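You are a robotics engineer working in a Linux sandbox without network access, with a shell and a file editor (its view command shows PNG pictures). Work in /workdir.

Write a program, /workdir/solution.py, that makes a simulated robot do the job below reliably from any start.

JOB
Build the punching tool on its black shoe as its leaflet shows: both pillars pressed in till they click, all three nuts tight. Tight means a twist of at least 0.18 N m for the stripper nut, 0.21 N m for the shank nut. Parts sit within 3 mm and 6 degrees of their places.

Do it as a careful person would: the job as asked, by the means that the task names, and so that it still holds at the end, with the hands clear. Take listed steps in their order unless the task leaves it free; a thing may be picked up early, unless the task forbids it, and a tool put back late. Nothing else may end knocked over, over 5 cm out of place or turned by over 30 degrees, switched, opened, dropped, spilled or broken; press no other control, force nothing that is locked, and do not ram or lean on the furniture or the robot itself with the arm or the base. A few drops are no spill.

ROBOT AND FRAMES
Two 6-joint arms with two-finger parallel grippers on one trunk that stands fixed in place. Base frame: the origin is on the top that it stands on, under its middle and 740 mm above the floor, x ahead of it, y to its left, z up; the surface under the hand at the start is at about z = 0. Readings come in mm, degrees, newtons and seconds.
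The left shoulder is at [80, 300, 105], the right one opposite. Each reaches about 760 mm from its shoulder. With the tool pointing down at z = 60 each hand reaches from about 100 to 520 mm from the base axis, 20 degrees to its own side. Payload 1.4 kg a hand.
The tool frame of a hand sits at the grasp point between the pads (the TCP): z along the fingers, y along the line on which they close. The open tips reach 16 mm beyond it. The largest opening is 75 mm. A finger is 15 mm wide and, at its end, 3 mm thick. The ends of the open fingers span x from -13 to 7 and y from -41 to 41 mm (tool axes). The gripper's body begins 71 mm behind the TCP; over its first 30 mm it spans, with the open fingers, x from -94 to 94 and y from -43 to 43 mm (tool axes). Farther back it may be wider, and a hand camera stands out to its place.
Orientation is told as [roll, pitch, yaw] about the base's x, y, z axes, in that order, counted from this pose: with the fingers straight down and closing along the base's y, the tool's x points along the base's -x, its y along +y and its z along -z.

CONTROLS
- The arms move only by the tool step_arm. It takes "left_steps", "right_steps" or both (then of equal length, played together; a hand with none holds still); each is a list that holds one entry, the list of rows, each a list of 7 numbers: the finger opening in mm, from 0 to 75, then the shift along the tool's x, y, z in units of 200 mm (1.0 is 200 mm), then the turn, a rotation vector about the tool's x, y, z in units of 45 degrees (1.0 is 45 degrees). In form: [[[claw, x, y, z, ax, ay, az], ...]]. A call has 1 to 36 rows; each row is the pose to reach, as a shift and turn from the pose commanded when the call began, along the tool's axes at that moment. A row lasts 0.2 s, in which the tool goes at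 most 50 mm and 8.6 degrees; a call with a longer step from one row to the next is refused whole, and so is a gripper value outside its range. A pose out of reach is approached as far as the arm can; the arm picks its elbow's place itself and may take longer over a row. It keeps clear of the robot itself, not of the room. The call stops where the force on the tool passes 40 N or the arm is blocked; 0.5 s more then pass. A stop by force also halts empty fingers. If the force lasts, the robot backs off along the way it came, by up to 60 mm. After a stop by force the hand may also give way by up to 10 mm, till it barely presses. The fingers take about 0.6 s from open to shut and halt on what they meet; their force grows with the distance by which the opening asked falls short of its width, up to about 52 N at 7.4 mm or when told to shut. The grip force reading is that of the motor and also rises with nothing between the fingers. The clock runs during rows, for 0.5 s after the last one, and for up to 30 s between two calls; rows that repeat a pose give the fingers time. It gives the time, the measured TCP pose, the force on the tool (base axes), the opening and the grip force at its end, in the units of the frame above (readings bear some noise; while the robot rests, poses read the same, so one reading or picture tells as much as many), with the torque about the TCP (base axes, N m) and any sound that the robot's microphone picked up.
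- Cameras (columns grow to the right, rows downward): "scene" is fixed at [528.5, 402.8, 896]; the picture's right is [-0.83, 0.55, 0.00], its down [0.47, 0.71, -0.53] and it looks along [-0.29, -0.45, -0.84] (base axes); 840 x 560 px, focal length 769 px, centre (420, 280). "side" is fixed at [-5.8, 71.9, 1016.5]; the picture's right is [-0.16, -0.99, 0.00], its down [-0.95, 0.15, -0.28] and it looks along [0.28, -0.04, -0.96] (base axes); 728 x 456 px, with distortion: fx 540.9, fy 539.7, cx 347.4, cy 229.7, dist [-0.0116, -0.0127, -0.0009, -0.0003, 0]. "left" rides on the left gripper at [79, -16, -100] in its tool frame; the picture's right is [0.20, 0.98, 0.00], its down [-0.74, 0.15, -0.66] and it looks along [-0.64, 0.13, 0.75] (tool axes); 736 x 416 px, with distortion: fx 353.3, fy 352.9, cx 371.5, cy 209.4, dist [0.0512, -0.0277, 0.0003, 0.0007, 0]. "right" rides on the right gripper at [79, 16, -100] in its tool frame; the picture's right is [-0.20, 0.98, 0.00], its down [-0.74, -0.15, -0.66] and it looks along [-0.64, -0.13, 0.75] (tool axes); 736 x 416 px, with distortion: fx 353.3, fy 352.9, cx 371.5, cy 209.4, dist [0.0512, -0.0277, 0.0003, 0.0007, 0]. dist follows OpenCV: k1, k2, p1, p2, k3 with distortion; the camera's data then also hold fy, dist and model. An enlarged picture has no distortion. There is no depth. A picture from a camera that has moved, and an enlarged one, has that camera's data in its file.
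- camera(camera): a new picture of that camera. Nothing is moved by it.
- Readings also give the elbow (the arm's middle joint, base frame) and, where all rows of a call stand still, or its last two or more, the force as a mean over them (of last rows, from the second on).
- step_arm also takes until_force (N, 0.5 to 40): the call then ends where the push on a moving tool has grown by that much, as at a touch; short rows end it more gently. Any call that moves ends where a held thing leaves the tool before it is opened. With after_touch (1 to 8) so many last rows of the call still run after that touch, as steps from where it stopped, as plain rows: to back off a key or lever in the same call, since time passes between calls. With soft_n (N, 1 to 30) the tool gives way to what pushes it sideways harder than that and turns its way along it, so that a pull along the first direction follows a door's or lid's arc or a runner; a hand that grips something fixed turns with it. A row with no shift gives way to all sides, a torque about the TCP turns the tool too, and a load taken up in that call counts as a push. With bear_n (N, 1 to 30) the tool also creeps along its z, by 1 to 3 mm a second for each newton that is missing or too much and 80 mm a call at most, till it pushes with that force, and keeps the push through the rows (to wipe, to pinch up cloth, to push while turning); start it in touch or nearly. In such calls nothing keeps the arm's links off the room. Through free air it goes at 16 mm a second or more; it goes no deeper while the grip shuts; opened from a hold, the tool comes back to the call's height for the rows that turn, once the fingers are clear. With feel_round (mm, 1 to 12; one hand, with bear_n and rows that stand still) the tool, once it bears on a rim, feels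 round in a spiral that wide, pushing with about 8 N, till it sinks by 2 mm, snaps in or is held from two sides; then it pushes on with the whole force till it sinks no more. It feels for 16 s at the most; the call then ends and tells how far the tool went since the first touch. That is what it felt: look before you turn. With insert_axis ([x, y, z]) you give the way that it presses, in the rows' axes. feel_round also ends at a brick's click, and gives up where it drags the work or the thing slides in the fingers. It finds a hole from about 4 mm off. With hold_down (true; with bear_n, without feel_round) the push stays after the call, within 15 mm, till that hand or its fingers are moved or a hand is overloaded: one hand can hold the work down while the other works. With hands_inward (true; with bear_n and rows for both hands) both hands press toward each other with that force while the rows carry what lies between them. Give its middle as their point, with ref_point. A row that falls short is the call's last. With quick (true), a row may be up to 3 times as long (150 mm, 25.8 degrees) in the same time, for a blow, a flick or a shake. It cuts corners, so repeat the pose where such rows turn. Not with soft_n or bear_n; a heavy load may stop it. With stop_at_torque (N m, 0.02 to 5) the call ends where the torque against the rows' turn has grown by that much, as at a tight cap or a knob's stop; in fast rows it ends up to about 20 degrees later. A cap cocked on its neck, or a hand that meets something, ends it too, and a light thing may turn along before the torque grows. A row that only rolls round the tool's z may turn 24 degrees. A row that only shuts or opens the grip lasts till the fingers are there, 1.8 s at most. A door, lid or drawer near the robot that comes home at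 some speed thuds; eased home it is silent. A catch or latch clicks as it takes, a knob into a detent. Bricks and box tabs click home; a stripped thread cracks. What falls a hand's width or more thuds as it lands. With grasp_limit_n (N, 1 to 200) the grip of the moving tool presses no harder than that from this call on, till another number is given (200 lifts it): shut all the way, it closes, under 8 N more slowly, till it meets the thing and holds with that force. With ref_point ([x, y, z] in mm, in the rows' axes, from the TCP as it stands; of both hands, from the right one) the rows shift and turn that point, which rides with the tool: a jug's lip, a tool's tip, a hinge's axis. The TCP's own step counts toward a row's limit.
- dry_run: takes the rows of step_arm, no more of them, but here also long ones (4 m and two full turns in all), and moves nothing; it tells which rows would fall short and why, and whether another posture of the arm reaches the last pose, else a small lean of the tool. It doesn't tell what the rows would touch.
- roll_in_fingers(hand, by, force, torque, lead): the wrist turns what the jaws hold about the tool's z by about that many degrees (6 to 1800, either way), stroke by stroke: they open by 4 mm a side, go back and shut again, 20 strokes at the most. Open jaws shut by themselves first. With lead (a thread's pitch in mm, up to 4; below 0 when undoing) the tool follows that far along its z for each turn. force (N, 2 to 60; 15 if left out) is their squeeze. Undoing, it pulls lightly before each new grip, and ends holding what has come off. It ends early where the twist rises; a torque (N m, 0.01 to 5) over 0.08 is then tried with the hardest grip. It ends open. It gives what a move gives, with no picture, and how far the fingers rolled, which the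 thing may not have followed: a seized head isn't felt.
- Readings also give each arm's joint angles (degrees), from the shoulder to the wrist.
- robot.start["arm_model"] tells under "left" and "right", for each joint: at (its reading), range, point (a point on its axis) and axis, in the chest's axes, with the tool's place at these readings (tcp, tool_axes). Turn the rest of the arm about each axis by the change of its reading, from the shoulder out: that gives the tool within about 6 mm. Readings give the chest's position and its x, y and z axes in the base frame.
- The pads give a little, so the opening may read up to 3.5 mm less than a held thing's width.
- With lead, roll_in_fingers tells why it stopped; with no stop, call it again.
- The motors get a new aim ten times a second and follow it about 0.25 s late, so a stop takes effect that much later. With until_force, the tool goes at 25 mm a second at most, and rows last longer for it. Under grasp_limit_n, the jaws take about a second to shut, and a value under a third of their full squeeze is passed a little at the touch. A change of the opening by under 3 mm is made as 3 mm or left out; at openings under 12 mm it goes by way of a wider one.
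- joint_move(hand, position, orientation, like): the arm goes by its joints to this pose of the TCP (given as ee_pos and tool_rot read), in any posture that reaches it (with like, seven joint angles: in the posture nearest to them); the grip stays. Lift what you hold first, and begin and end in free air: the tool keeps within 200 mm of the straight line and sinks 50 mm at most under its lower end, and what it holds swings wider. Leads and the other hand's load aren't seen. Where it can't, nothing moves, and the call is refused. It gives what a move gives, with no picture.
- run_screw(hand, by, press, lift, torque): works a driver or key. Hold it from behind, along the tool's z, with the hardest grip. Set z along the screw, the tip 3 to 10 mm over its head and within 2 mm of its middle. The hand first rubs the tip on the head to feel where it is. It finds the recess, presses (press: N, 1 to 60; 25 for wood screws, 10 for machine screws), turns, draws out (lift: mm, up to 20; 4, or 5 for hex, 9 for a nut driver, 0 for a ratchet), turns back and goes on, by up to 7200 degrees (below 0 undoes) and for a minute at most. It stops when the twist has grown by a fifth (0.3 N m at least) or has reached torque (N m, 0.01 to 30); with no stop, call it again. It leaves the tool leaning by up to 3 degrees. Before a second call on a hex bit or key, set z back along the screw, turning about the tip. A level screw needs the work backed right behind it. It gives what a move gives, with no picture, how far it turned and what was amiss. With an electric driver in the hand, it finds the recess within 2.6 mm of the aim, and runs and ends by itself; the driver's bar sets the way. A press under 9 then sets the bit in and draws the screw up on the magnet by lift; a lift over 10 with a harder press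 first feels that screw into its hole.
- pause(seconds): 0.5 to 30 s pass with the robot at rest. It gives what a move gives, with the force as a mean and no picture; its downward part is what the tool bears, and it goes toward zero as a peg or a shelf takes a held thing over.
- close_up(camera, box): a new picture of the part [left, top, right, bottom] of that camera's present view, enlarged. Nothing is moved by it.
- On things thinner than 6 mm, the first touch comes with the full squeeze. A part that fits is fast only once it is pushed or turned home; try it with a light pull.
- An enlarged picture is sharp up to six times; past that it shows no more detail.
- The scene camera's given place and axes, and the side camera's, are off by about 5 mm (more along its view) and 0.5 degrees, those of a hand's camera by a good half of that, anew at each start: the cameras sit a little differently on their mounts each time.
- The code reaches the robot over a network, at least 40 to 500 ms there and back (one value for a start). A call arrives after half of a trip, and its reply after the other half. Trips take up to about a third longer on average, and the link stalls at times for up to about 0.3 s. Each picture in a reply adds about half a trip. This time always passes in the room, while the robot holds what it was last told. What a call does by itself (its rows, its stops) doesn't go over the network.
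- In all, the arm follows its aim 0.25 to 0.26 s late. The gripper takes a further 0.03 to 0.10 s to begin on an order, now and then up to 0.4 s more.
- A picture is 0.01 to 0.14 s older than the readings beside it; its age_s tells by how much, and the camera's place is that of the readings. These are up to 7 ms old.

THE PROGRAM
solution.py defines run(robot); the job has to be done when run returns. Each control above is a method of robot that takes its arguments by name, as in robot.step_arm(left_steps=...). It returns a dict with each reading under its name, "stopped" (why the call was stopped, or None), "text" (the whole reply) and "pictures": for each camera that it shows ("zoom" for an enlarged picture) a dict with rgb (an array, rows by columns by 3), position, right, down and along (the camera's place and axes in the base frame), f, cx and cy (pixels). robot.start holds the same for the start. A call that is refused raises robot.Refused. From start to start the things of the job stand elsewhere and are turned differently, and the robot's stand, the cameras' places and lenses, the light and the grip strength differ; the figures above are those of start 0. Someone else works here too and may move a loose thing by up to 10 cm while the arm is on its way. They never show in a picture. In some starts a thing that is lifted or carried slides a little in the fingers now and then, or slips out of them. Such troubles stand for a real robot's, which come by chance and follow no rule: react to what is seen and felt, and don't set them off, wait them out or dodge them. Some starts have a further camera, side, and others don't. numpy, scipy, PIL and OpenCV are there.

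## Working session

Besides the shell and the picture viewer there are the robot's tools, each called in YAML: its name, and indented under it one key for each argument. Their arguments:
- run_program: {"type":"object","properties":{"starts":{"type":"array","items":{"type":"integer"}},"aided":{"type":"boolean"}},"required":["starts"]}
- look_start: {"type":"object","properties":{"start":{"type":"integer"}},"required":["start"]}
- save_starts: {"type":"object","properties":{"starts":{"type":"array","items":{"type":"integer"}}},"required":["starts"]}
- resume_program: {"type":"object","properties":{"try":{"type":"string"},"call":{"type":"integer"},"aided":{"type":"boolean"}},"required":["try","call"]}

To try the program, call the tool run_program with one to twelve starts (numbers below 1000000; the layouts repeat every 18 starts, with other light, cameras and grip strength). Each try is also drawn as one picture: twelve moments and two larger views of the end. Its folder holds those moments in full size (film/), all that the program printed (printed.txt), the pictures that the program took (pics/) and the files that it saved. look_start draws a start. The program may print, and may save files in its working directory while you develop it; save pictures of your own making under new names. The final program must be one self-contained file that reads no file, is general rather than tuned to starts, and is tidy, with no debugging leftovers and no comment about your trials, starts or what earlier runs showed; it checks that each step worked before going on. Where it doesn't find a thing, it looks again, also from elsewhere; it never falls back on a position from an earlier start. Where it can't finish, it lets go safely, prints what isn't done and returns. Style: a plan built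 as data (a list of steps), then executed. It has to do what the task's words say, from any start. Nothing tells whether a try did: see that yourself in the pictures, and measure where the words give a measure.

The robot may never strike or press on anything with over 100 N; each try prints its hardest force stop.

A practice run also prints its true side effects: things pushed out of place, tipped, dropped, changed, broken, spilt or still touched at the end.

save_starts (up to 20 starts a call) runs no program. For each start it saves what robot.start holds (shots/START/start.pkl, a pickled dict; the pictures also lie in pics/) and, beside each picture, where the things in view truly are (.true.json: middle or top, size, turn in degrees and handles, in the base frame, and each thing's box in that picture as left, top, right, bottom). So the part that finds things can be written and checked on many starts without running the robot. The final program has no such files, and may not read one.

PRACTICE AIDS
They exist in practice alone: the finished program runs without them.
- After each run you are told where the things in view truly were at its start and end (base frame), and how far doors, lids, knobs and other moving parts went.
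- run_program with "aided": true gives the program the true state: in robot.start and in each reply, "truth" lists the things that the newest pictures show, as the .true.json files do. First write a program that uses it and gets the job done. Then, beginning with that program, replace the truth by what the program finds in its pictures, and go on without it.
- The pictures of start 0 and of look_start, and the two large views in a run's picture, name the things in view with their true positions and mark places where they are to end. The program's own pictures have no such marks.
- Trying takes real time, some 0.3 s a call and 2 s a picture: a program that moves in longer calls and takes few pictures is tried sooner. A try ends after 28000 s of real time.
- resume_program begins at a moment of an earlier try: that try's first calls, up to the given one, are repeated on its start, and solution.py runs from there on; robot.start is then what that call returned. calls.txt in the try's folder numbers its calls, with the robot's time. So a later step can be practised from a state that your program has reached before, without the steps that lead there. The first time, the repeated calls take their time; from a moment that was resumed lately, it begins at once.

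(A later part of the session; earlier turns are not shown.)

```bash
cd /workdir; cat src/j_skills.py
```

```text
# ---------------------------------------------------------------- taking parts and setting them down

def best_tool(cell, arm, grasp, thing, pose, rise, carried, inertia=.5):
    """The tool pose and opening for a grasp of a thing at this pose; inertia favours the arm's present posture."""
    options = Options(arm, [grasp], pose, cell.all_but(thing), rise, carried)
    best = np.argmin(options.cost[0] + inertia * options.detour[0])
    if not np.isfinite(options.cost[0, best]):
        raise NoWay(f'the {arm.name} hand has no room to hold the {thing.kind.name}')
    return options.tools[0, best], options.opening[0, best]


def check_hold(arm, view):
    """Measures how the part lies in the fingers: as it was gripped, or else where it has slid or swung to."""
    thing, hold = arm.held, arm.gripped
    middle = hold[:3, :3] @ thing.kind.middle + hold[:3, 3]
    expected = 1 + len(view.outline(thing.kind.shape, inv(arm.mount) @ hold)[0])

    def fitted(swung, *options):
        sighting = Sighting(view, thing.kind.shape, (), lambda x: inv(arm.mount) @ about(middle, x) @ hold)
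        x, _ = fit([sighting], [0, 0, 0, 0, swung, 0], *options)
        shown = np.clip(sighting.count / expected, .3, 1.4)  # a pose that hides its edges proves less
        return (min(sighting.support, .5) + max(sighting.support - .5, 0) * shown - .15 * abs(x[4]),
                about(middle, x) @ hold)

    support, hold_now = fitted(0, [4, 2, 4, .008, .015, .015], 4)
    to_beat = support + (.25 if arm.grasp.blind else .04 if thing.kind is PUNCH else .15 if thing.kind.round else .1)
    slid = [fitted(swung, [8, 1, 8, .008, .15, .015], 16, WIDE) for swung in np.linspace(-.3, .3, 7) if to_beat < .92]
    if any(other > to_beat for other, _ in slid):
        support, hold_now = max(slid, key=lambda pair: pair[0])
        arm.gripped, arm.grasp = hold_now, copy.copy(arm.grasp)
        arm.grasp.hand = inv(hold_now)
    if support < .4:
        raise Trouble(f'the {thing.kind.name} is not seen in the fingers')
    arm.hold, thing.pose = hold_now, arm.tool @ hold_now


def reach_for(cell, arm, thing, grasp):
    """Brings the open fingers round a part and gives the tool's pose, or None if the part was not quite there."""
    cell.park(cell.other(arm))
    tool, opening = best_tool(cell, arm, grasp, thing, levelled(thing), APPROACH, False)
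    cell.travel(arm, joints_for(arm.base, backed_off(tool, APPROACH)), opening)
    expected = thing.middle
    if not cell.look_at(arm, thing, 12):
        if not inspect(cell, thing):
            cell.lose(thing)
        return None
    if norm(thing.middle - expected) > 8:
        return None
    cell.look_round(arm, thing, carry(tool, hand_balls(arm.name, round(opening))[:, :3]))
    tool, opening = best_tool(cell, arm, grasp, thing, levelled(thing), APPROACH, False, inertia=20)
    tool = thing.pose @ inv(levelled(thing)) @ tool
    way = joints_for(arm.base, np.array([backed_off(tool, rise) for rise in (42, 30, 20, 10, 0)]))
    if not abs(way[0] - arm.joints).max() < 12 * DEG or np.isnan(way).any():
        return None
    arm.follow(way, 10, opening)
    return tool


def take(cell, arm, thing, grasp):
    """Picks a part up. Tells False, with the hand empty, if the grasp has to be planned anew."""
    try:
        tool = reach_for(cell, arm, thing, grasp)
    except NoWay:
        return False
    if tool is None:
        return False
    arm.heard = cell.other(arm).heard = ''
    arm.grip(0, grasp_limit_n=200)
    if abs(arm.width + .6 - grasp.width) > 2.2:
        raise Trouble(f'the fingers missed the {thing.kind.name}')
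    thing.pose, propped = tool @ inv(grasp.hand), thing.propped
    arm.held, arm.grasp, thing.propped, thing.trust = thing, grasp, False, 0.
    arm.hold = arm.gripped = inv(arm.tool) @ thing.pose
    try:
        arm.draw_off(shift(z=APPROACH - 8) @ arm.tool, 15)
        check_hold(arm, cell.snap(arm, thing.corners, 8))
    except Trouble:
        if not arm.has_lost_hold:  # what it holds is stuck, or is not as expected, so it is put back
            arm.draw_off(shift(z=1) @ tool, 10)
            thing.propped = propped
            let_go(arm, APPROACH)
        raise
    return True


def lined_up(arm, tool, target):
    """The tool pose near this one that brings the held part onto the target's axis."""
    part = tool @ arm.hold
    if arm.held.kind.round:
        target = pose_of((swing(part[:3, 2], target[:3, 2]) @ part)[:3, :3], target[:3, 3])
    elif target[:3, 0] @ part[:3, 0] < 0:
        target = target @ turn('z', np.pi)
    return target @ inv(arm.hold)


def sink(arm, force, way, **options):
    """Lets the hand go straight down by up to way mm, pressing with this force."""
    down = (arm.tool[:3, :3].T @ -UP).tolist()
    return arm.play(np.tile(arm.aim, (int(np.clip(5 + way / 2.4, 5, 36)), 1)),
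                    bear_n=force, insert_axis=down, **options)


def let_go(arm, rise):
    arm.held = None
    arm.reset_aim()
    arm.grip(min(arm.width + 10, 75))
    arm.draw_off(backed_off(arm.tool, rise), 10)


@replanning
def bring_over(cell, arm, rests):
    """Carries the held part to just above the easiest of these resting poses, and gives that one.

    A part that has slid in the fingers may have to be let go a little higher, or with one end raised.
    """
    thing = arm.held
    for rise, lean in ((0, 0), (5, 0), (12, 0), (20, 0), (20, .4), (28, .55)):
        poses = shift(z=rise) @ np.array(rests) @ about(thing.kind.middle, [0, 0, 0, 0, -lean, 0])
        costs = [Options(arm, [arm.grasp], pose, cell.all_but(thing), 30, True).best[0] for pose in poses]
        if np.isfinite(costs).any():
            break
    rest = poses[np.argmin(costs)]
    tool = lined_up(arm, best_tool(cell, arm, arm.grasp, thing, rest, 30, True)[0], rest)
    cell.travel(arm, joints_for(arm.base, shift(z=30) @ tool))
    with contextlib.suppress(Trouble):
        check_hold(arm, cell.snap(arm, thing.corners, 8))
    arm.vet(arm.aims_for(arm.line_to(lined_up(arm, tool, rest)), 10))
    arm.slide(shift(z=5) @ lined_up(arm, tool, rest), 10)
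    return rests[np.argmin(costs)]


def set_down(cell, arm, rests):
    """Lays or stands the held part on the table."""
    thing, rest = arm.held, bring_over(cell, arm, rests)
    sink(arm, 3, thing.middle[2] - Thing(thing.kind, rest).middle[2])
    thing.pose = rest
    let_go(arm, APPROACH)
    if not cell.look_at(arm, thing, 12) and not inspect(cell, thing):
        cell.lose(thing)


def circle(arm, tool, radius):
    """Lets the held part bear lightly on what stops it, and moves it in a spiral round this pose, out and back.

    The arm trails most as it reaches out and draws in, so the spiral is stretched that way.
    """
    phase, out = np.linspace(0, np.pi, 60)[:, None], unit(tool[:2, 3] - arm.base[:2, 3])
    spiral = radius * np.sin(phase) * (1.8 * np.cos(10 * phase) * out + np.sin(10 * phase) * [-out[1], out[0]])
    arm.reset_aim()
    arm.play(arm.aims_for(joints_for(arm.base, shift(*spiral.T) @ tool), .92 * radius, bearing=2.5)[:36])


class Insertion:
    """A held part on its way down to a seat on the shoe, which it begins to enter lead_in mm higher."""

    def __init__(self, cell, arm, seat, lead_in):
        self.cell, self.arm, self.thing, self.seat, self.lead_in = cell, arm, arm.held, seat, lead_in
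        self.tool = best_tool(cell, arm, arm.grasp, self.thing, cell.shoe.pose @ seat, lead_in + HOVER, True)[0]
        self.aside = np.eye(4)

    def over(self, rise):
        """The tool's pose with the part this high over its seat."""
        return lined_up(self.arm, self.tool, self.cell.shoe.pose @ self.aside @ shift(z=rise) @ self.seat)

    @property
    def height(self):
        return (inv(self.cell.shoe.pose @ self.seat) @ self.thing.pose)[2, 3]

    @property
    def miss(self):
        step = step_of(inv(self.over(self.height) @ self.arm.hold) @ self.thing.pose)
        return norm(step[:2]) + abs(step[5]) * self.thing.kind.size[0] / 3 * (not self.thing.kind.round)

    def look(self, measure_shoe):
        """Measures the part and the shoe in one picture."""
        view = self.cell.snap(self.arm, np.vstack([self.cell.shoe.corners, self.thing.corners]), 6)
        check_hold(self.arm, view)
        measure_shoe(view)

    def line_up(self):
        """Brings the part to just above its way in, by two looks. A part that hides the shoe is first held aside."""
        cell, arm, hides = self.cell, self.arm, self.thing.kind.size[0] >= SHOE.size[0]
        if hides:
            arm.draw_off(self.over(self.lead_in + HOVER) @ shift(y=-3 * CAMERA_Y[arm.name]), 12)
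        self.look(cell.find_shoe)
        arm.slide(self.over(self.lead_in + HOVER - 6), 8 if hides else 5)
        self.look(cell.follow_shoe if hides else cell.find_shoe)
        arm.slide(self.over(self.lead_in + 3), 5)
        for _ in range(3):
            if self.miss > 1:
                rises = self.lead_in + np.array([7, 5, 3])
                arm.follow(joints_for(arm.base, np.array([self.over(rise) for rise in rises])), 3)

    def feel_in(self):
        """Lowers the part, and circles it wherever it sticks. Tells whether it has reached its seat."""
        arm, drop = self.arm, self.thing.kind.drop
        arm.play(arm.aims_for(arm.line_to(self.over(self.lead_in - 5)), 2))
        for radius, force in ((0, 4), (2.8, 4), (3.8, 6), (4.8, 8)):
            if radius:
                circle(arm, self.over(self.height - 1), radius)
            if self.miss > 6.5:
                return False
            if drop <= self.height < self.lead_in - 3.5:
                sink(arm, force, self.height)
            if self.height < drop:
                return True
        return self.height < min(self.lead_in - 7, self.lead_in / 2.5, 14)

    def lift(self):
        self.arm.reset_aim()
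        self.arm.draw_off(shift(z=self.lead_in + HOVER - self.height) @ self.arm.tool, 8)


@replanning
def insert(cell, arm, seat, lead_in):
    """Sets the held part on its seat; where it does not go in, it is tried again a little aside."""
    insertion, thing = Insertion(cell, arm, seat, lead_in), arm.held
    cell.travel(arm, joints_for(arm.base, insertion.over(lead_in + HOVER)))
    arm.vet(arm.aims_for(arm.line_to(insertion.over(-2)), 10))
    for aside in ((0, 0), (1.5, 0), (-.8, 1.3), (-.8, -1.3)):
        insertion.aside = shift(*aside)
        insertion.line_up()
        if insertion.feel_in():
            thing.seat, thing.pose = seat, cell.shoe.pose @ seat
            return let_go(arm, APPROACH)
        insertion.lift()
    raise Trouble(f'the {thing.kind.name} does not go onto its seat')


# ---------------------------------------------------------------- pressing and screwing

@replanning
def press_home(cell, pillar):
    """Presses on a pillar's top with the shut fingers till it clicks."""
    stances = [Grasp(PILLAR, PILLAR.size[2], 0, 0, tilt * DEG) for tilt in (0, -12, 12)]
    for stance in stances:
        stance.hand = stance.hand @ shift(x=4 * np.sign(stance.tilt))
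    arm, stance = min(itertools.product(cell.arms, stances), key=lambda pair: 12 * abs(pair[1].tilt) + Options(
        pair[0], pair[1:], pillar.pose, cell.all_but(pillar), HOVER, True).best[0])
    cell.park(cell.other(arm))
    touch = inv(cell.shoe.pose) @ best_tool(cell, arm, stance, pillar, pillar.pose, HOVER, True)[0]
    cell.travel(arm, joints_for(arm.base, shift(z=HOVER) @ cell.shoe.pose @ touch), 0)
    cell.find_shoe(cell.snap(arm, np.vstack([cell.shoe.corners, pillar.corners]), 6))
    home = joints_for(arm.base, shift(z=-2) @ cell.shoe.pose @ touch)
    pushes = np.array([arm.aims_for([home], 40, bearing=force)[-1] for force in range(0, 41, 4)])
    arm.vet(pushes)
    arm.slide(shift(z=3) @ cell.shoe.pose @ touch, 6)
    for reached, push in enumerate(pushes):
        reply = arm.play([push, push])
        if cell.clicked or reply['stopped'] or arm.force[2] > 34:
            break
    if not reply['stopped']:
        arm.play(pushes[reached::-1])
    arm.reset_aim()
    arm.draw_off(shift(z=HOVER) @ cell.shoe.pose @ touch, 10)
    if not cell.clicked:
        raise Trouble('the pillar does not click')


def widest_sweep(cell, nut, opening):
    """The arm and the lean of its hand that turn the nut farthest in one stroke, and the spins, clockwise."""
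    spins, ways = np.arange(360, -360, -5) * DEG, []
    for arm, tilt in itertools.product(cell.arms, np.array([0, -10, 10, -20, 20]) * DEG):
        hand = Grasp(nut.kind, nut.kind.knurl + 5, 0, 5, tilt).hand
        tools = nut.pose @ turn('z', spins) @ hand
        q = joints_for(arm.base, np.array([shift(z=-8) @ tools, shift(z=4) @ tools, shift(z=HOVER) @ tools]))
        free = (arm.spare(q) > [[2 * DEG], [2 * DEG], [0]]).all(0)
        if free.any():
            centres, radii = body_balls(arm, q[1, free], opening)
            free[free] = gaps(centres, radii, cell.all_but(nut)).min(1) > 2
        runs = np.split(np.arange(len(spins)), np.flatnonzero(np.diff(free)) + 1)
        ways += [(np.ptp(spins[run]) - 3 * abs(tilt), arm, hand, spins[run])
                 for run in runs if free[run[0]] and len(run) > 12]
    if not ways:
        raise NoWay(f'no hand can turn the {nut.kind.name}')
    return max(ways, key=lambda way: way[0])[1:]


class Screwing:
    """A hand that turns a nut about the nut's own axis, stroke by stroke."""

    def __init__(self, cell, nut, seat, pitch):
        self.cell, self.nut, self.seat, self.pitch = cell, nut, seat, pitch
        self.wide = nut.kind.size[0] + 16
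        self.arm, self.hand, self.spins = widest_sweep(cell, nut, self.wide)

    def tools(self, spins, drop=0.):
        return (self.cell.shoe.pose @ self.nut.seat @ shift(z=-np.linspace(0, drop, len(spins)))
                @ turn('z', spins) @ self.hand)

    def go_in(self):
        cell, arm = self.cell, self.arm
        cell.park(cell.other(arm))
        cell.travel(arm, joints_for(arm.base, shift(z=HOVER) @ self.tools(self.spins)[0]), self.wide)
        cell.find_shoe(cell.snap(arm, np.vstack([cell.shoe.corners, self.nut.corners]), 6))
        sweep = self.tools(self.spins)
        arm.vet(arm.aims_for(joints_for(arm.base, np.vstack([sweep, shift(z=-7) @ sweep[::-1]])), 20))
        arm.slide(sweep[0], 8)

    def shut(self, force):
        self.arm.grip(0, grasp_limit_n=force)
        if abs(self.arm.width + 2 - self.nut.kind.size[0]) > 3.5:
            raise Trouble(f'the fingers missed the {self.nut.kind.name}')

    def go_back(self):
        """Lets go and turns back, a little higher, so that the fingertips don't catch on what is under the nut."""
        arm = self.arm
        arm.grip(self.wide)
        path = joints_for(arm.base, shift(z=np.arange(len(self.spins)).clip(0, 4)) @ self.tools(self.spins))
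        arm.play(arm.aims_for(path[np.argmin(abs(path - arm.joints).max(1))::-1], 20, 22 * DEG), quick=True)

    def run(self):
        """One quick stroke with a light grip. Tells whether the nut held against it."""
        arm, nut = self.arm, self.nut
        self.shut(25)
        drop = min(self.pitch * np.ptp(self.spins) / (2 * np.pi), nut.seat[2, 3] - self.seat[2, 3])
        aims = arm.aims_for(joints_for(arm.base, self.tools(self.spins, drop)), 40, 16 * DEG)
        held = 'torque' in (arm.play(aims, stop_at_torque=.15, quick=True)['stopped'] or '')
        nut.seat = shift(z=-drop * (not held)) @ nut.seat
        self.go_back()
        return held

    def wring(self, torque):
        """Turns in small steps with the full grip. Tells whether the twist passed the torque by a margin."""
        arm, twists = self.arm, [0.]
        self.shut(200)
        for tool in self.tools(self.spins[0] - np.arange(1, 20) * 3 * DEG):
            aim = arm.aims_for([joints_for(arm.base, tool)], 40)[-1]
            twists.append(arm.play([aim, aim])[arm.name + '_ft_torque'][2])
            if min(twists[-2:]) > torque + .14:
                break
        self.go_back()
        return np.minimum(twists[1:], twists[:-1]).max() > torque + .09


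@replanning
def screw_down(cell, nut, seat, pitch, torque):
    """Runs a nut down its thread to this seat and tightens it by the torque."""
    hand = Screwing(cell, nut, seat, pitch)
    hand.go_in()
    turns = (nut.seat[2, 3] - seat[2, 3]) / pitch + 3
    tight = any(hand.run() and hand.wring(torque) for _ in range(int(turns * 2 * np.pi / np.ptp(hand.spins)) + 1))
    if tight:
        nut.seat, nut.pose, nut.fast = seat, cell.shoe.pose @ seat, True
    hand.arm.draw_off(shift(z=HOVER + 5) @ hand.arm.tool, 10)
    if not tight:
        raise Trouble(f'the {nut.kind.name} does not get tight')
```

```bash
cd /workdir; cat src/g_cell.py
```

```text
# ---------------------------------------------------------------- the work place: moving and looking

# The share of its edges that a picture has to bear out: for a known thing, a new one, and one in another's place.
SEEN, SURE, PLAIN = .42, .54, .78
ZONE = (-50, 560, -530, 330)  # where parts may lie: from x, to x, from y, to y
POSE_NOISE = np.diag([.3, .3, .3, 8e-6, 8e-6, 8e-6])  # the covariance of a hand's pose that no calibration explains
PARKED = {'left': np.array([20, -45, 115, 70, 0, 0]) * DEG, 'right': np.array([-20, -45, 115, 70, 0, 0]) * DEG}


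def about(point, step):
    """A step of six numbers along the base's axes, turning about a point."""
    return shift(*point) @ nudge(step) @ shift(*-point)


def backed_off(tool, rise):
    """Where the hand waits before it goes in to a grasp: above it, and back along its fingers."""
    return shift(z=.4 * rise) @ tool @ shift(z=-.6 * rise)


def on_table(stance, x, y, yaw):
    return shift(x, y) @ turn('z', yaw) @ stance


def levelled(thing):
    """The pose nearest to the thing's own in which it rests on the table."""
    if thing.propped:
        return thing.pose
    stance = min(thing.kind.stances, key=lambda stance: abs(stance[2, 2] - thing.pose[2, 2]))
    heading = thing.pose[:3, 0 if abs(stance[2, 2]) > .9 else 2]
    pose = on_table(stance, 0, 0, np.arctan2(heading[1], heading[0]))
    return shift(*(thing.middle - Thing(thing.kind, pose).middle)[:2]) @ pose


def ways_to_rest(thing, sway):
    """Poses on the table that a thing may truly be in: turned by up to sway or reversed; if squat, any way round."""
    kind, pose = thing.kind, levelled(Thing(thing.kind, thing.pose))
    middle = Thing(kind, pose).middle
    if kind.round and kind.size[2] < 50:
        return [on_table(stance, *middle[:2], yaw * DEG)
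                for stance in kind.stances for yaw in range(0, 360, 10 if stance is kind.lying else 360)]
    poses = [pose]
    if kind.round and thing.on_its_side or kind.overturns:
        poses.append(pose @ about(kind.middle, [0, 0, 0, np.pi, 0, 0]))
    steps = int(sway * kind.size.max() / 5) * (thing.on_its_side or not kind.round)
    return [about(middle, [0, 0, 0, 0, 0, yaw]) @ levelled(Thing(kind, pose))
            for yaw in np.linspace(-sway, sway, 2 * steps + 1) * (steps > 0) for pose in poses]


@functools.cache
def skin(kind):
    """Points all over a part's surface, in its own frame."""
    marks = np.linspace(kind.middle - kind.size / 2, kind.middle + kind.size / 2, 11)
    points = np.stack(np.meshgrid(*marks.T), -1).reshape(-1, 3)[::2]
    return points[abs(kind.shape.distance(points)) < 1]


class Relief:
    """The heights of the low things on the table, on which a part may come to rest."""

    def __init__(self, things):
        self.chart = np.zeros((ZONE[3] // 2 - ZONE[2] // 2, ZONE[1] // 2 - ZONE[0] // 2), np.float32)
        for thing in things:
            low, high = thing.corners.min(0), thing.corners.max(0)
            if high[2] < 135:
                points = np.mgrid[low[0]:high[0]:2, low[1]:high[1]:2, high[2]:low[2]:-1].reshape(3, -1).T
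                points = points[gaps(points, 0., [thing]) < .5]
                np.maximum.at(self.chart, self.cells(points), points[:, 2])

    def cells(self, points):
        return cells_of(points[..., :2] - ZONE[::2], 2, self.chart)

    def rough_lift(self, kind, places):
        """About how far a part is lifted that has its middle at these places and rests on something; else 0."""
        near = cv2.dilate(self.chart, np.ones((int(kind.size.max() / 2),) * 2)).clip(0, SHOE_TOP / 2)
        return np.maximum(self.chart, near)[self.cells(places)]

    def drape(self, kind, pose, slides):
        """Moves a part from a pose on the table by each of the slides, and lays it on whatever is there.

        Yields each pose in which it then leans, with its slides, which now also go upward.
        """
        middle, lies = Thing(kind, pose).middle, abs(pose[2, 2]) < .9
        points = carry(pose, skin(kind))
        points = points[points[:, 2] < middle[2]]
        needs = self.chart[self.cells(points + slides[:, None])] - points[:, 2].astype(np.float32)
        slides, needs = slides[needs.max(1) > 3], needs[needs.max(1) > 3]
        along = unit(pose[:3, 2 * lies] * [1, 1, 0])
        ranges = [[way * step * k for k in range(-int(.65 / step), int(.65 / step) + 1)]
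                  for way in (along, np.cross(UP, along))[:2 - lies] for step in [8 / np.ptp(points @ way)]]
        slopes = np.array([sum(pair) for pair in itertools.product(*ranges)])
        lifts = (needs[:, None] - (slopes @ (points - middle).T).astype(np.float32)).max(2)
        best = np.argmin(lifts + norm(slopes, axis=1), 1)
        for k in np.unique(best):
            yield (shift(*middle) @ swing(UP, UP - slopes[k]) @ shift(*-middle) @ pose,
                   slides[best == k] + lifts[best == k, k, None] * UP)


def open_table(view, things, height=2.):
    """A chart, in cells of 5 pixels, of where the view is free of the robot and these things down to this height."""
    rows, columns = np.mgrid[2:view.size[1]:5, 2:view.size[0]:5]
    rays = np.c_[(np.c_[columns.ravel(), rows.ravel()] - view.centre) / view.f, np.ones(rows.size)]
    points = rays * ((height - view.pose[2, 3]) / np.minimum(rays @ view.pose[2, :3], -.2))[:, None]
    screens = [(thing.kind.shape, inv(view.pose) @ thing.pose, 2.) for thing in things]
    return np.pad(view.shows(points, screens, 0).reshape(rows.shape), 1)


def patch_miss(view, thing, free):
    """By what share a thing's outline and the patch of its colour under it differ, where the view is free."""
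    def filled(cells):
        chart = np.zeros(free.shape, np.uint8)
        return (cv2.fillConvexPoly(chart, cv2.convexHull(cells.astype(np.int32)), 1) if len(cells) else chart) > 0

    ahead = view.outline(thing.kind.shape, inv(view.pose) @ thing.pose, whole=True)[1]
    inside = filled(np.c_[cells_of(view.project(ahead), 5, free)[::-1]])
    coloured = free & (np.pad(view.has_colour(thing.kind.colour, 1)[3:-1:5, 3:-1:5], 1) > 0)
    patches = cv2.connectedComponents(cv2.dilate(coloured.astype(np.uint8), None))[1]
    patch = filled(np.argwhere(coloured & np.isin(patches, patches[inside & coloured]))[:, ::-1])
    return (free & (inside ^ patch)).sum() / (inside | patch).sum()


def off_colour(view, pixels, colour):
    """Whether the view within this outline belies a black or steel part, by being coloured or, for steel, dark."""
    tints = view.tints()[cells_of(.7 * pixels + .3 * pixels.mean(0), 1, view.image)]
    coloured = np.mean(norm(tints[:, 1:], axis=1) > norm(WOOD) / 2)
    if colour is STEEL:
        return coloured > .85 or np.median(tints[:, 0]) < BLACK[0] / 2
    return colour is BLACK and coloured > .3


def boss_on_top(view, pose, screens):
    """How well the view shows a boss on a plate that seems to lie upside down at this pose."""
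    flipped = inv(view.pose) @ pose @ shift(z=16) @ turn('x', np.pi)
    sighting = Sighting(view, boss_shape(), screens, lambda x: flipped @ shift(*x))
    fit([sighting], np.zeros(3), [2, 2, 2], 4)
    return sighting.support if sighting.count > 15 else .5


class Cell:
    """The robot and what is known of the things round it."""

    def __init__(self, robot):
        self.robot, self.rng = robot, np.random.default_rng(0)
        self.arms = [Arm(robot, name) for name in SHOULDERS]
        self.cameras = [FixedCamera(robot, name) for name in ('side', 'scene') if name in robot.start['pictures']]
        self.anchor = None  # the shoe's place, as a mean over many views
        self.things = [Thing(POLE, np.eye(4))] + [Thing(FOOT, shift(*at[:2])) for at in SHOULDERS.values()]
        self.shoe_in_doubt = False
        self.seats = []  # the seats on the shoe that are now to be filled
        self.tried = []  # arm and tilt of each grasp since a part was last seated; they are not repeated for ever
        self.last_seen = None  # where the part that has gone missing was
        self.fences = {SIDE_FENCE: shift(y=-490), BACKDROP: shift(x=400), UNSEEN: np.eye(4)}  # the arms keep out

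    def all_of(self, kind):
        return [thing for thing in self.things if thing.kind is kind]

    def fitted(self, kind=None):
        return [thing for thing in self.things if thing.seat is not None and kind in (None, thing.kind)]

    def loose(self):
        return [thing for thing in self.things if thing.kind.grips and thing.seat is None]

    def all_but(self, thing):
        fences = [Thing(kind, pose) for kind, pose in self.fences.items()]
        return [other for other in self.things if other is not thing] + fences

    def lose(self, thing):
        """Forgets a part that is not where it was thought to be, so that it is looked for."""
        self.things.remove(thing)
        self.last_seen = thing.middle

    @property
    def shoe(self):
        return self.all_of(SHOE)[0]

    @property
    def clicked(self):
        """Whether something has snapped in since a part was last picked up."""
        return any('snap' in arm.heard for arm in self.arms)

    def other(self, arm):
        return self.arms[arm is self.arms[0]]

    def move_thing(self, thing, pose):
        """Sets a thing's pose; what is fitted on the shoe goes along with it."""
        thing.pose = pose
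        for part in self.fitted() if thing.kind is SHOE else ():
            part.pose = pose @ part.seat

    # ------------------------------------------------------------ moving

    def room(self, arm, opening):
        """Gives a function that tells for joint angles how far the arm is from everything, its ends too."""
        things = self.all_but(arm.held)
        load = arm.held and (arm.held.kind, arm.hold)
        other = self.other(arm)
        far, far_radii = body_balls(other, other.joints, 75)
        far, far_radii = far[far_radii > 12], far_radii[far_radii > 12]

        def room(q):
            centres, radii = body_balls(arm, q, opening, load=load)
            gap = np.minimum(gaps(centres, radii, things), centres[..., 2] - radii).min(-1)
            big = radii > 8
            apart = norm(centres[..., big, None, :] - far, axis=-1) - radii[big, None] - far_radii
            return np.min([gap, apart.min((-1, -2)) - 15, 3 * arm.spare(q) / DEG], 0)
        return room

    def travel(self, arm, goal, opening=None):
        """Takes the arm through free air to these joint angles."""
        opening = arm.opening if opening is None else opening
        room = self.room(arm, arm.width if arm.held else max(opening, arm.width))
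        for _ in range(8):
            if not arm.spare(goal) > 0:
                break
            with contextlib.suppress(Barred):
                return arm.follow(find_way(arm, goal, room, self.rng), 30. if arm.held else 42., opening)
        raise Barred(f'the {arm.name} arm cannot get to where it is needed')

    def retreat(self, arm):
        """Draws the hand straight out from between things."""
        for _ in range(5):
            if self.room(arm, arm.width)(arm.joints[None])[0] < 10 and arm.tool[2, 3] < 200:
                arm.draw_off(shift(z=20) @ arm.tool if arm.held else backed_off(arm.tool, 25), 10)

    def park(self, arm):
        if abs(arm.joints - PARKED[arm.name]).max() > 5 * DEG:
            arm.barred = arm.barred[norm(arm.barred - PARKED[arm.name], axis=1) > 8 * DEG]
            self.travel(arm, PARKED[arm.name])

    # ------------------------------------------------------------ looking

    def snap(self, camera, points=None, margin=0.):
        """A close-up of the points, or the whole view, from an arm's camera or from a fixed one."""
        box = [0, 0, *camera.lens.size.tolist()]
        if points is not None:
            box = camera.lens.box_round(carry(inv(camera.eye), points), margin)
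        view = View(self.robot.close_up(camera=camera.name, box=box)['pictures']['zoom'])
        camera.locate(view)
        if points is None:
            camera.lens.greys.append(view.grey)
        else:
            view.grey = np.median(camera.lens.greys, 0)
        view.screens = [screen for arm in self.arms for screen in arm.screens(view.pose)]
        return view

    def screens(self, view, thing):
        """The other things that may hide a part of this one."""
        eye, back = view.pose[:3, 3], inv(view.pose)
        way = unit(thing.middle - eye)
        return [(other.kind.shape, back @ other.pose, .5) for other in self.things if other is not thing
                and norm(np.cross(other.middle - eye, way)) < (norm(other.kind.size) + norm(thing.kind.size)) / 2]

    def match(self, views, thing, spread, search, pose=None):
        """Fits a thing (the shoe with all that is on it) to the views: its pose, covariance and support."""
        pose = thing.pose if pose is None else pose
        pivot, sightings = Thing(thing.kind, pose).middle, []
        group = [(thing, pose)] + [(part, pose @ part.seat) for part in self.fitted() if thing.kind is SHOE]
        for view, (part, at) in itertools.product(views, group):
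            sightings.append(Sighting(view, part.kind.shape, self.screens(view, part),
                                      lambda x, at=at, back=inv(view.pose): back @ about(pivot, x) @ at))
        reaches = NARROW if max(search, spread[2]) < 7 else WIDE if search else (16., 12., 9., *WIDE)
        x, covariance = fit(sightings, np.zeros(6), spread, search, reaches)
        support = joint_support(sightings, 30)
        if thing.kind.grips or thing.kind is RACK:  # the edge of something else must not pass for the whole
            support = min(support, sightings[0].even_support(.25 if thing.kind.grips else .1))
        return about(pivot, x) @ pose, covariance, support

    def likely_rests(self, view, thing, doubt):
        """A few rough poses for each way in which a thing may rest within doubt mm, each with whether it is propped."""
        kind, back, screens = thing.kind, inv(view.pose), self.screens(view, thing)
        steps = np.arange(-doubt, doubt + .1, 1.5)
        level = np.stack(np.meshgrid(steps, steps, 0.), -1).reshape(-1, 3)
        scale = max(2, round(1.3 * view.f / norm(thing.middle - view.pose[:3, 3])))
        relief = Relief(other for other in self.things if kind.grips and other is not thing
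                        and gaps(thing.middle[None], doubt + kind.size.max() / 2, [other])[0] < 0)
        ways, starts = [], collections.defaultdict(list)
        for flat in ways_to_rest(thing, doubt / 50):
            ways.append((flat, level))
            if kind.size[2] < 50 or thing.on_its_side:
                ways += relief.drape(kind, flat, level)
            for lean in (-.22, .22) if kind is PILLAR and thing.on_its_side else ():  # on a part not yet found
                ways.append((about(Thing(kind, flat).middle, np.r_[0, 0, 0, lean * np.cross(UP, flat[:3, 2])]) @ flat,
                             level + abs(lean) * kind.middle))
        if thing.propped and kind.round and kind.size[2] < 50:  # tipped into a hole or a corner
            ways += [(on_table(turn('y', tip * DEG) @ shift(*-kind.middle), *thing.middle[:2], yaw * DEG),
                      level + thing.middle[2] * UP)
                     for tip in (30, 55, 125, 150)[:2 + 2 * kind.overturns] for yaw in range(0, 360, 15)]
        for pose, slides in ways:
            centre = slides[np.argsort(slides[:, 2], kind='stable')[len(slides) // 2]]
            _, points, normals = view.outline(kind.shape, back @ shift(*centre) @ pose, screens)
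            pixels = view.project(points[::2] + ((slides - centre) @ back[:3, :3].T)[:, None])
            scores = view.edge_score(pixels, normals[::2], scale).sum(1) / (len(points) + 40)
            starts[centre[2] > 0, int(2.2 * pose[2, 2])] += [
                (scores[k], shift(*slides[k]) @ pose, centre[2] > 0) for k in np.argsort(-scores)[:3]]
        return [start[1:] for way in starts.values() for start in sorted(way, key=lambda start: -start[0])[:5]]

    def in_the_solid(self, part):
        """Whether a part would stick in the shoe or in what is fitted, other than on the way to its seat."""
        if any(norm((self.shoe.pose @ seat)[:2, 3] - part.middle[:2]) < 8 for seat in self.seats):
            return False
        return any((gaps(carry(one.pose, skin(one.kind)), 0., [other]) < -5.5).sum() > 2
                   for solid in [self.shoe, *self.fitted()] for one, other in ((part, solid), (solid, part)))

    def refine(self, view, thing, pose, propped, search=0.):
        """Fits a resting thing from a rough pose: its support, its pose and whether it is propped."""
        spread = [3, 3, 2.5, .07, .07, .05] if propped else [3, 3, .8, .012, .012, .05]
        pose, _, support = self.match([view], thing, spread, search, pose)
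        fitted, screens = Thing(thing.kind, pose), self.screens(view, thing)
        shown, whole = (view.outline(thing.kind.shape, inv(view.pose) @ pose, screens, whole)[1] for whole in (0, 1))
        support *= min(1, len(shown) / len(whole) / .4)
        flat = Thing(thing.kind, levelled(fitted))
        raised = fitted.middle[2] - flat.middle[2]
        if thing.kind.colour is YELLOW and support > SEEN - .08:  # a spring's coils have edges for almost any outline
            free = open_table(view, set(self.things) - {thing}, fitted.middle[2] if propped else 2.)
            support += .08 - patch_miss(view, fitted, free)
        if thing.kind.grips and support > SEEN - .08:
            support -= .2 * off_colour(view, view.project(shown), thing.kind.colour) + .3 * self.in_the_solid(fitted)
        if thing.kind.overturns and pose[2, 2] < -.5:
            support += .08 - (max(0, boss_on_top(view, pose, screens) - .25) if thing.kind is PLATE else 0)
        return support, pose, propped and (raised > 4 or angle_between(pose[:3, 2], flat.pose[:3, 2]) > .12)

    def settle(self, view, thing, doubt):
        """The best fit of a thing that is known within doubt mm; its known pose and the bare table are favoured."""
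        fits = [(self.refine(view, thing, *rest), -.08 * rest[1]) for rest in self.likely_rests(view, thing, doubt)]
        fits += [(self.refine(view, thing, levelled(thing), thing.propped, search), thing.trust - .08 * thing.propped)
                 for search in (0, 6)]
        return max(fits, key=lambda pair: pair[0][0] + pair[1])[0]

    def look_at(self, arm, thing, doubt, enough=SEEN):
        """Measures anew where a thing rests, which is known within doubt mm. Tells whether it is there."""
        support, pose, propped = self.settle(self.snap(arm, thing.corners, doubt + 4), thing, doubt)
        others = [other for other in self.things if other is not thing and other.seat is None
                  and other.kind not in (SHOE, RACK if thing.kind is PUNCH else PUNCH)
                  and (support < PLAIN or other.kind is thing.kind or not other.kind.grips)]
        fitted = Thing(thing.kind, pose)
        if norm(fitted.middle - thing.middle) > 8 or angle_between(pose[:3, 2], thing.pose[:3, 2]) > .15:
            enough = SURE
        there = support > enough + .06 * (propped and not thing.trust) and not fitted.overlaps(others)
        if there:
            thing.propped, thing.trust = propped, np.clip((support - SEEN) / 3, .01, .1)
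            self.move_thing(thing, pose)
        return there

    def look_round(self, arm, thing, points):
        """Measures a part's neighbours that are near these points, from where the hand has just seen the part."""
        for other in self.loose() + self.all_of(RACK):
            if other is not thing and gaps(points, 0., [other]).min() < 14:
                self.look_at(arm, other, 6, SURE)

    def find_shoe(self, view):
        """Measures the shoe as this hand sees it now; the arm's errors make that differ a little from its anchor."""
        self.move_thing(self.shoe, self.anchor)
        spread = [5, 5, 4, .02, .02, .02]
        rough = max((self.match([view], self.shoe, spread, search) for search in (6, 15)), key=lambda fit: fit[2])
        pose, covariance, support = self.match([view], self.shoe, np.divide(spread, 2), 0, rough[0])
        if support < SEEN:
            self.shoe_in_doubt = True
            raise Trouble('the shoe is not where it was')
        self.move_thing(self.shoe, pose)
        if np.trace(covariance[:3, :3]) < .2:
            self.anchor = self.anchor @ nudge(step_of(inv(self.anchor) @ pose) * [.3, .3, 0, 0, 0, .3])

    def follow_shoe(self, view):
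        """Corrects the shoe's place after a short move of the hand, from the little that it may see of it now."""
        pose, _, support = self.match([view], self.shoe, [.7, .7, .1, .001, .001, .002], 3)
        if support > SEEN:
            self.move_thing(self.shoe, pose)

    def seen_through(self, view, thing, pose):
        """How well the view shows those edges on the shoe that a part at this pose should hide."""
        back, others, hits = inv(view.pose), {self.shoe, *self.fitted()} - {thing}, [np.zeros(3)]
        for other in others:
            screens = [(part.kind.shape, back @ part.pose, .5) for part in others - {other}]
            sighting = Sighting(view, other.kind.shape, screens, lambda x, at=other.pose: back @ at @ shift(*x))
            x, _ = fit([sighting], np.zeros(3), [1, 1, 1])
            hidden = ~view.shows(sighting.outline(x)[1], [(thing.kind.shape, back @ pose, -1.)])
            hits += [sighting.hits[hidden]] if sighting.support else []
        return np.concatenate(hits).mean()

    def check_seat(self, arm, thing, lead_in, looks):
        """Tells whether it is now sure that a part is on its seat, or stuck above it and so loose again.

        One view may be unclear or mistake the height, so looks collects each one's evidence, rise and line of sight.
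        """
        view = self.snap(arm, np.vstack([self.shoe.corners, thing.corners]), 6)
        self.find_shoe(view)
        leans = [0] if thing.kind.round else np.array([0, -8, 8, -16, 16, -24, 24]) / thing.kind.size[0]
        starts = [thing.pose @ shift(z=rise) @ turn('y', lean)
                  for rise in range(0, lead_in + 6, 4) for lean in leans if abs(lean) * STUD_Y <= rise]
        fits = [self.match([view], thing, [.7, .7, 2, .015, .015, .015], 0, start) for start in starts]
        rises = np.array([pose[2, 3] - thing.pose[2, 3] for pose, _, _ in fits])
        rises[rises < 3.5] = 0
        best = np.argmax([support for _, _, support in fits] - .15 * (rises > 0))
        (pose, _, support), sight = fits[best], thing.middle - view.pose[:3, 3]
        alike = [evidence for evidence, rise, way in looks
                 if abs(rise - rises[best]) < 3.5 + rises[best] / 9 and angle_between(sight, way) > 20 * DEG]
        looks.append((support - max(.35, self.seen_through(view, thing, pose)), rises[best], sight))
        sure = looks[-1][0] + sum(alike) > .27 and (bool(alike) or not rises[best])
        if sure and rises[best]:
            thing.pose, thing.seat, thing.propped = pose, None, True
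        return sure

    def lookouts(self, arm, suits):
        """Joint angles, well clear of everything, at which the pose of the hand's camera suits."""
        q = self.rng.uniform(JOINT_LOW + 7 * DEG, JOINT_HIGH - 7 * DEG, (60000, 6)) * [.4, 1, 1, 1, .7, 1]
        q[:, 0] += -25 * DEG if arm.name == 'left' else 25 * DEG
        tools = forward(arm.base, q)
        keep = (tools[:, 2, 3] > 100) & (tools[:, 2, 2] < -.2) & (joint_room(q) > 6 * DEG)
        q = q[keep][suits(tools[keep] @ arm.mount)][:500]
        return q[self.room(arm, arm.width)(q) > 22] if len(q) else q

    def viewpoints(self, arm, point, near, far):
        """Joint angles at which the hand's camera has a point in plain view, from near to far mm away."""
        def suits(cameras):
            sight = point - cameras[:, :3, 3]
            ahead = np.einsum('nij,ni->nj', cameras[:, :3, :3], unit(sight))
            return ((near < norm(sight, axis=1)) & (norm(sight, axis=1) < far) & (unit(sight)[:, 2] < -.6)
                    & (ahead[:, 2] > .85) & (abs(ahead[:, 1] + .27) < .12))
        return self.lookouts(arm, suits)

    # ------------------------------------------------------------ calibrating

    def calibrate_mount(self, arm):
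        """Finds where the hand's camera truly sits, from the outlines of the fingers."""
        view = self.snap(arm)
        view.screens = []
        fingers = copy.copy(hand_shape(arm.width))
        fingers.hulls = []
        sighting = Sighting(view, fingers, (), lambda x: inv(arm.given_mount @ nudge(x)))
        fits = [(fit([sighting], [0, 0, ahead, 0, 0, 0], [4, 4, 4, .005, .005, .005], 12)[0], sighting.support)
                for ahead in range(-12, 13, 3)]
        x, support = max(fits, key=lambda pair: pair[1])
        if support < .7:
            raise Trouble(f'the {arm.name} camera does not see both fingers')
        arm.mount = arm.given_mount @ nudge(x)

    def calibrate(self, arm, records, count=7):
        """Looks at the shoe from several sides and works out the errors of the arm's readings."""
        choices = np.vstack([self.viewpoints(arm, self.shoe.middle, 190, 310) for _ in range(4)])[:4 * count]
        if not len(choices):
            raise Trouble(f'the {arm.name} hand has no room to look at the shoe')
        choices = choices[np.argsort(forward(arm.base, choices)[:, 2, 2])[:max(2 * count, len(choices) * 2 // 3)]]
        taken = [choices[np.argmin(norm(choices - arm.joints, axis=1))]]
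        while len(taken) < count:
            taken.append(choices[np.argmax(norm((choices[:, None] - taken) * [2, 1, 1, 1.5, 1.5, .7], axis=2).min(1))])
        known = len(records)
        while taken:
            try:
                self.travel(arm, taken.pop(int(np.argmin(abs(np.array(taken) - arm.joints).max(1)))))
            except NoWay:
                continue
            doubt = 40. if len(records) - known < 2 else 18.
            view = self.snap(arm, self.shoe.corners, doubt)
            pose, covariance, support = self.match([view], self.shoe, [doubt] * 3 + [.06] * 3, doubt)
            if support > .5:
                frame = inv(view.pose) @ shift(*Thing(SHOE, pose).middle)
                records.append((arm, arm.motors + arm.slack, inv(view.pose) @ pose, frame, covariance))
                self.solve_errors(records)
        if len(records) - known < count - 2:
            raise Trouble(f'the {arm.name} hand does not see the shoe')

    def solve_errors(self, records):
        """The errors of both arms and the shoe's place that explain the recorded sightings best."""
        def misses(x):
            shoe = on_table(SHOE.standing, *x[30:])
            out = [(x[:30] - np.tile(ERROR_USUAL, 2)) / np.tile(ERROR_SPREAD, 2), (x[30:] - start[30:]) / [15, 15, .1]]
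            for arm, motors, seen, frame, covariance in records:
                errors = x[:15] if arm is self.arms[0] else x[15:30]
                camera = forward(arm.base_for(errors), motors + arm.error(motors, errors)) @ arm.mount
                miss = step_of(inv(frame) @ inv(camera) @ shoe @ inv(seen) @ frame)
                out.append(np.linalg.solve(np.linalg.cholesky(covariance + POSE_NOISE), miss))
            return np.concatenate(out)

        pose = self.shoe.pose
        start = np.r_[self.arms[0].errors, self.arms[1].errors, pose[:2, 3], np.arctan2(pose[1, 0], pose[0, 0])]
        x = least_squares(misses, start, loss='soft_l1', f_scale=2., x_scale='jac', max_nfev=12).x
        self.arms[0].errors, self.arms[1].errors = x[:15], x[15:30]
        self.anchor = on_table(SHOE.standing, *x[30:])
        self.move_thing(self.shoe, self.anchor)
        for foot, arm in zip(self.all_of(FOOT), self.arms):
            foot.pose = shift(*arm.base[:2, 3])
```

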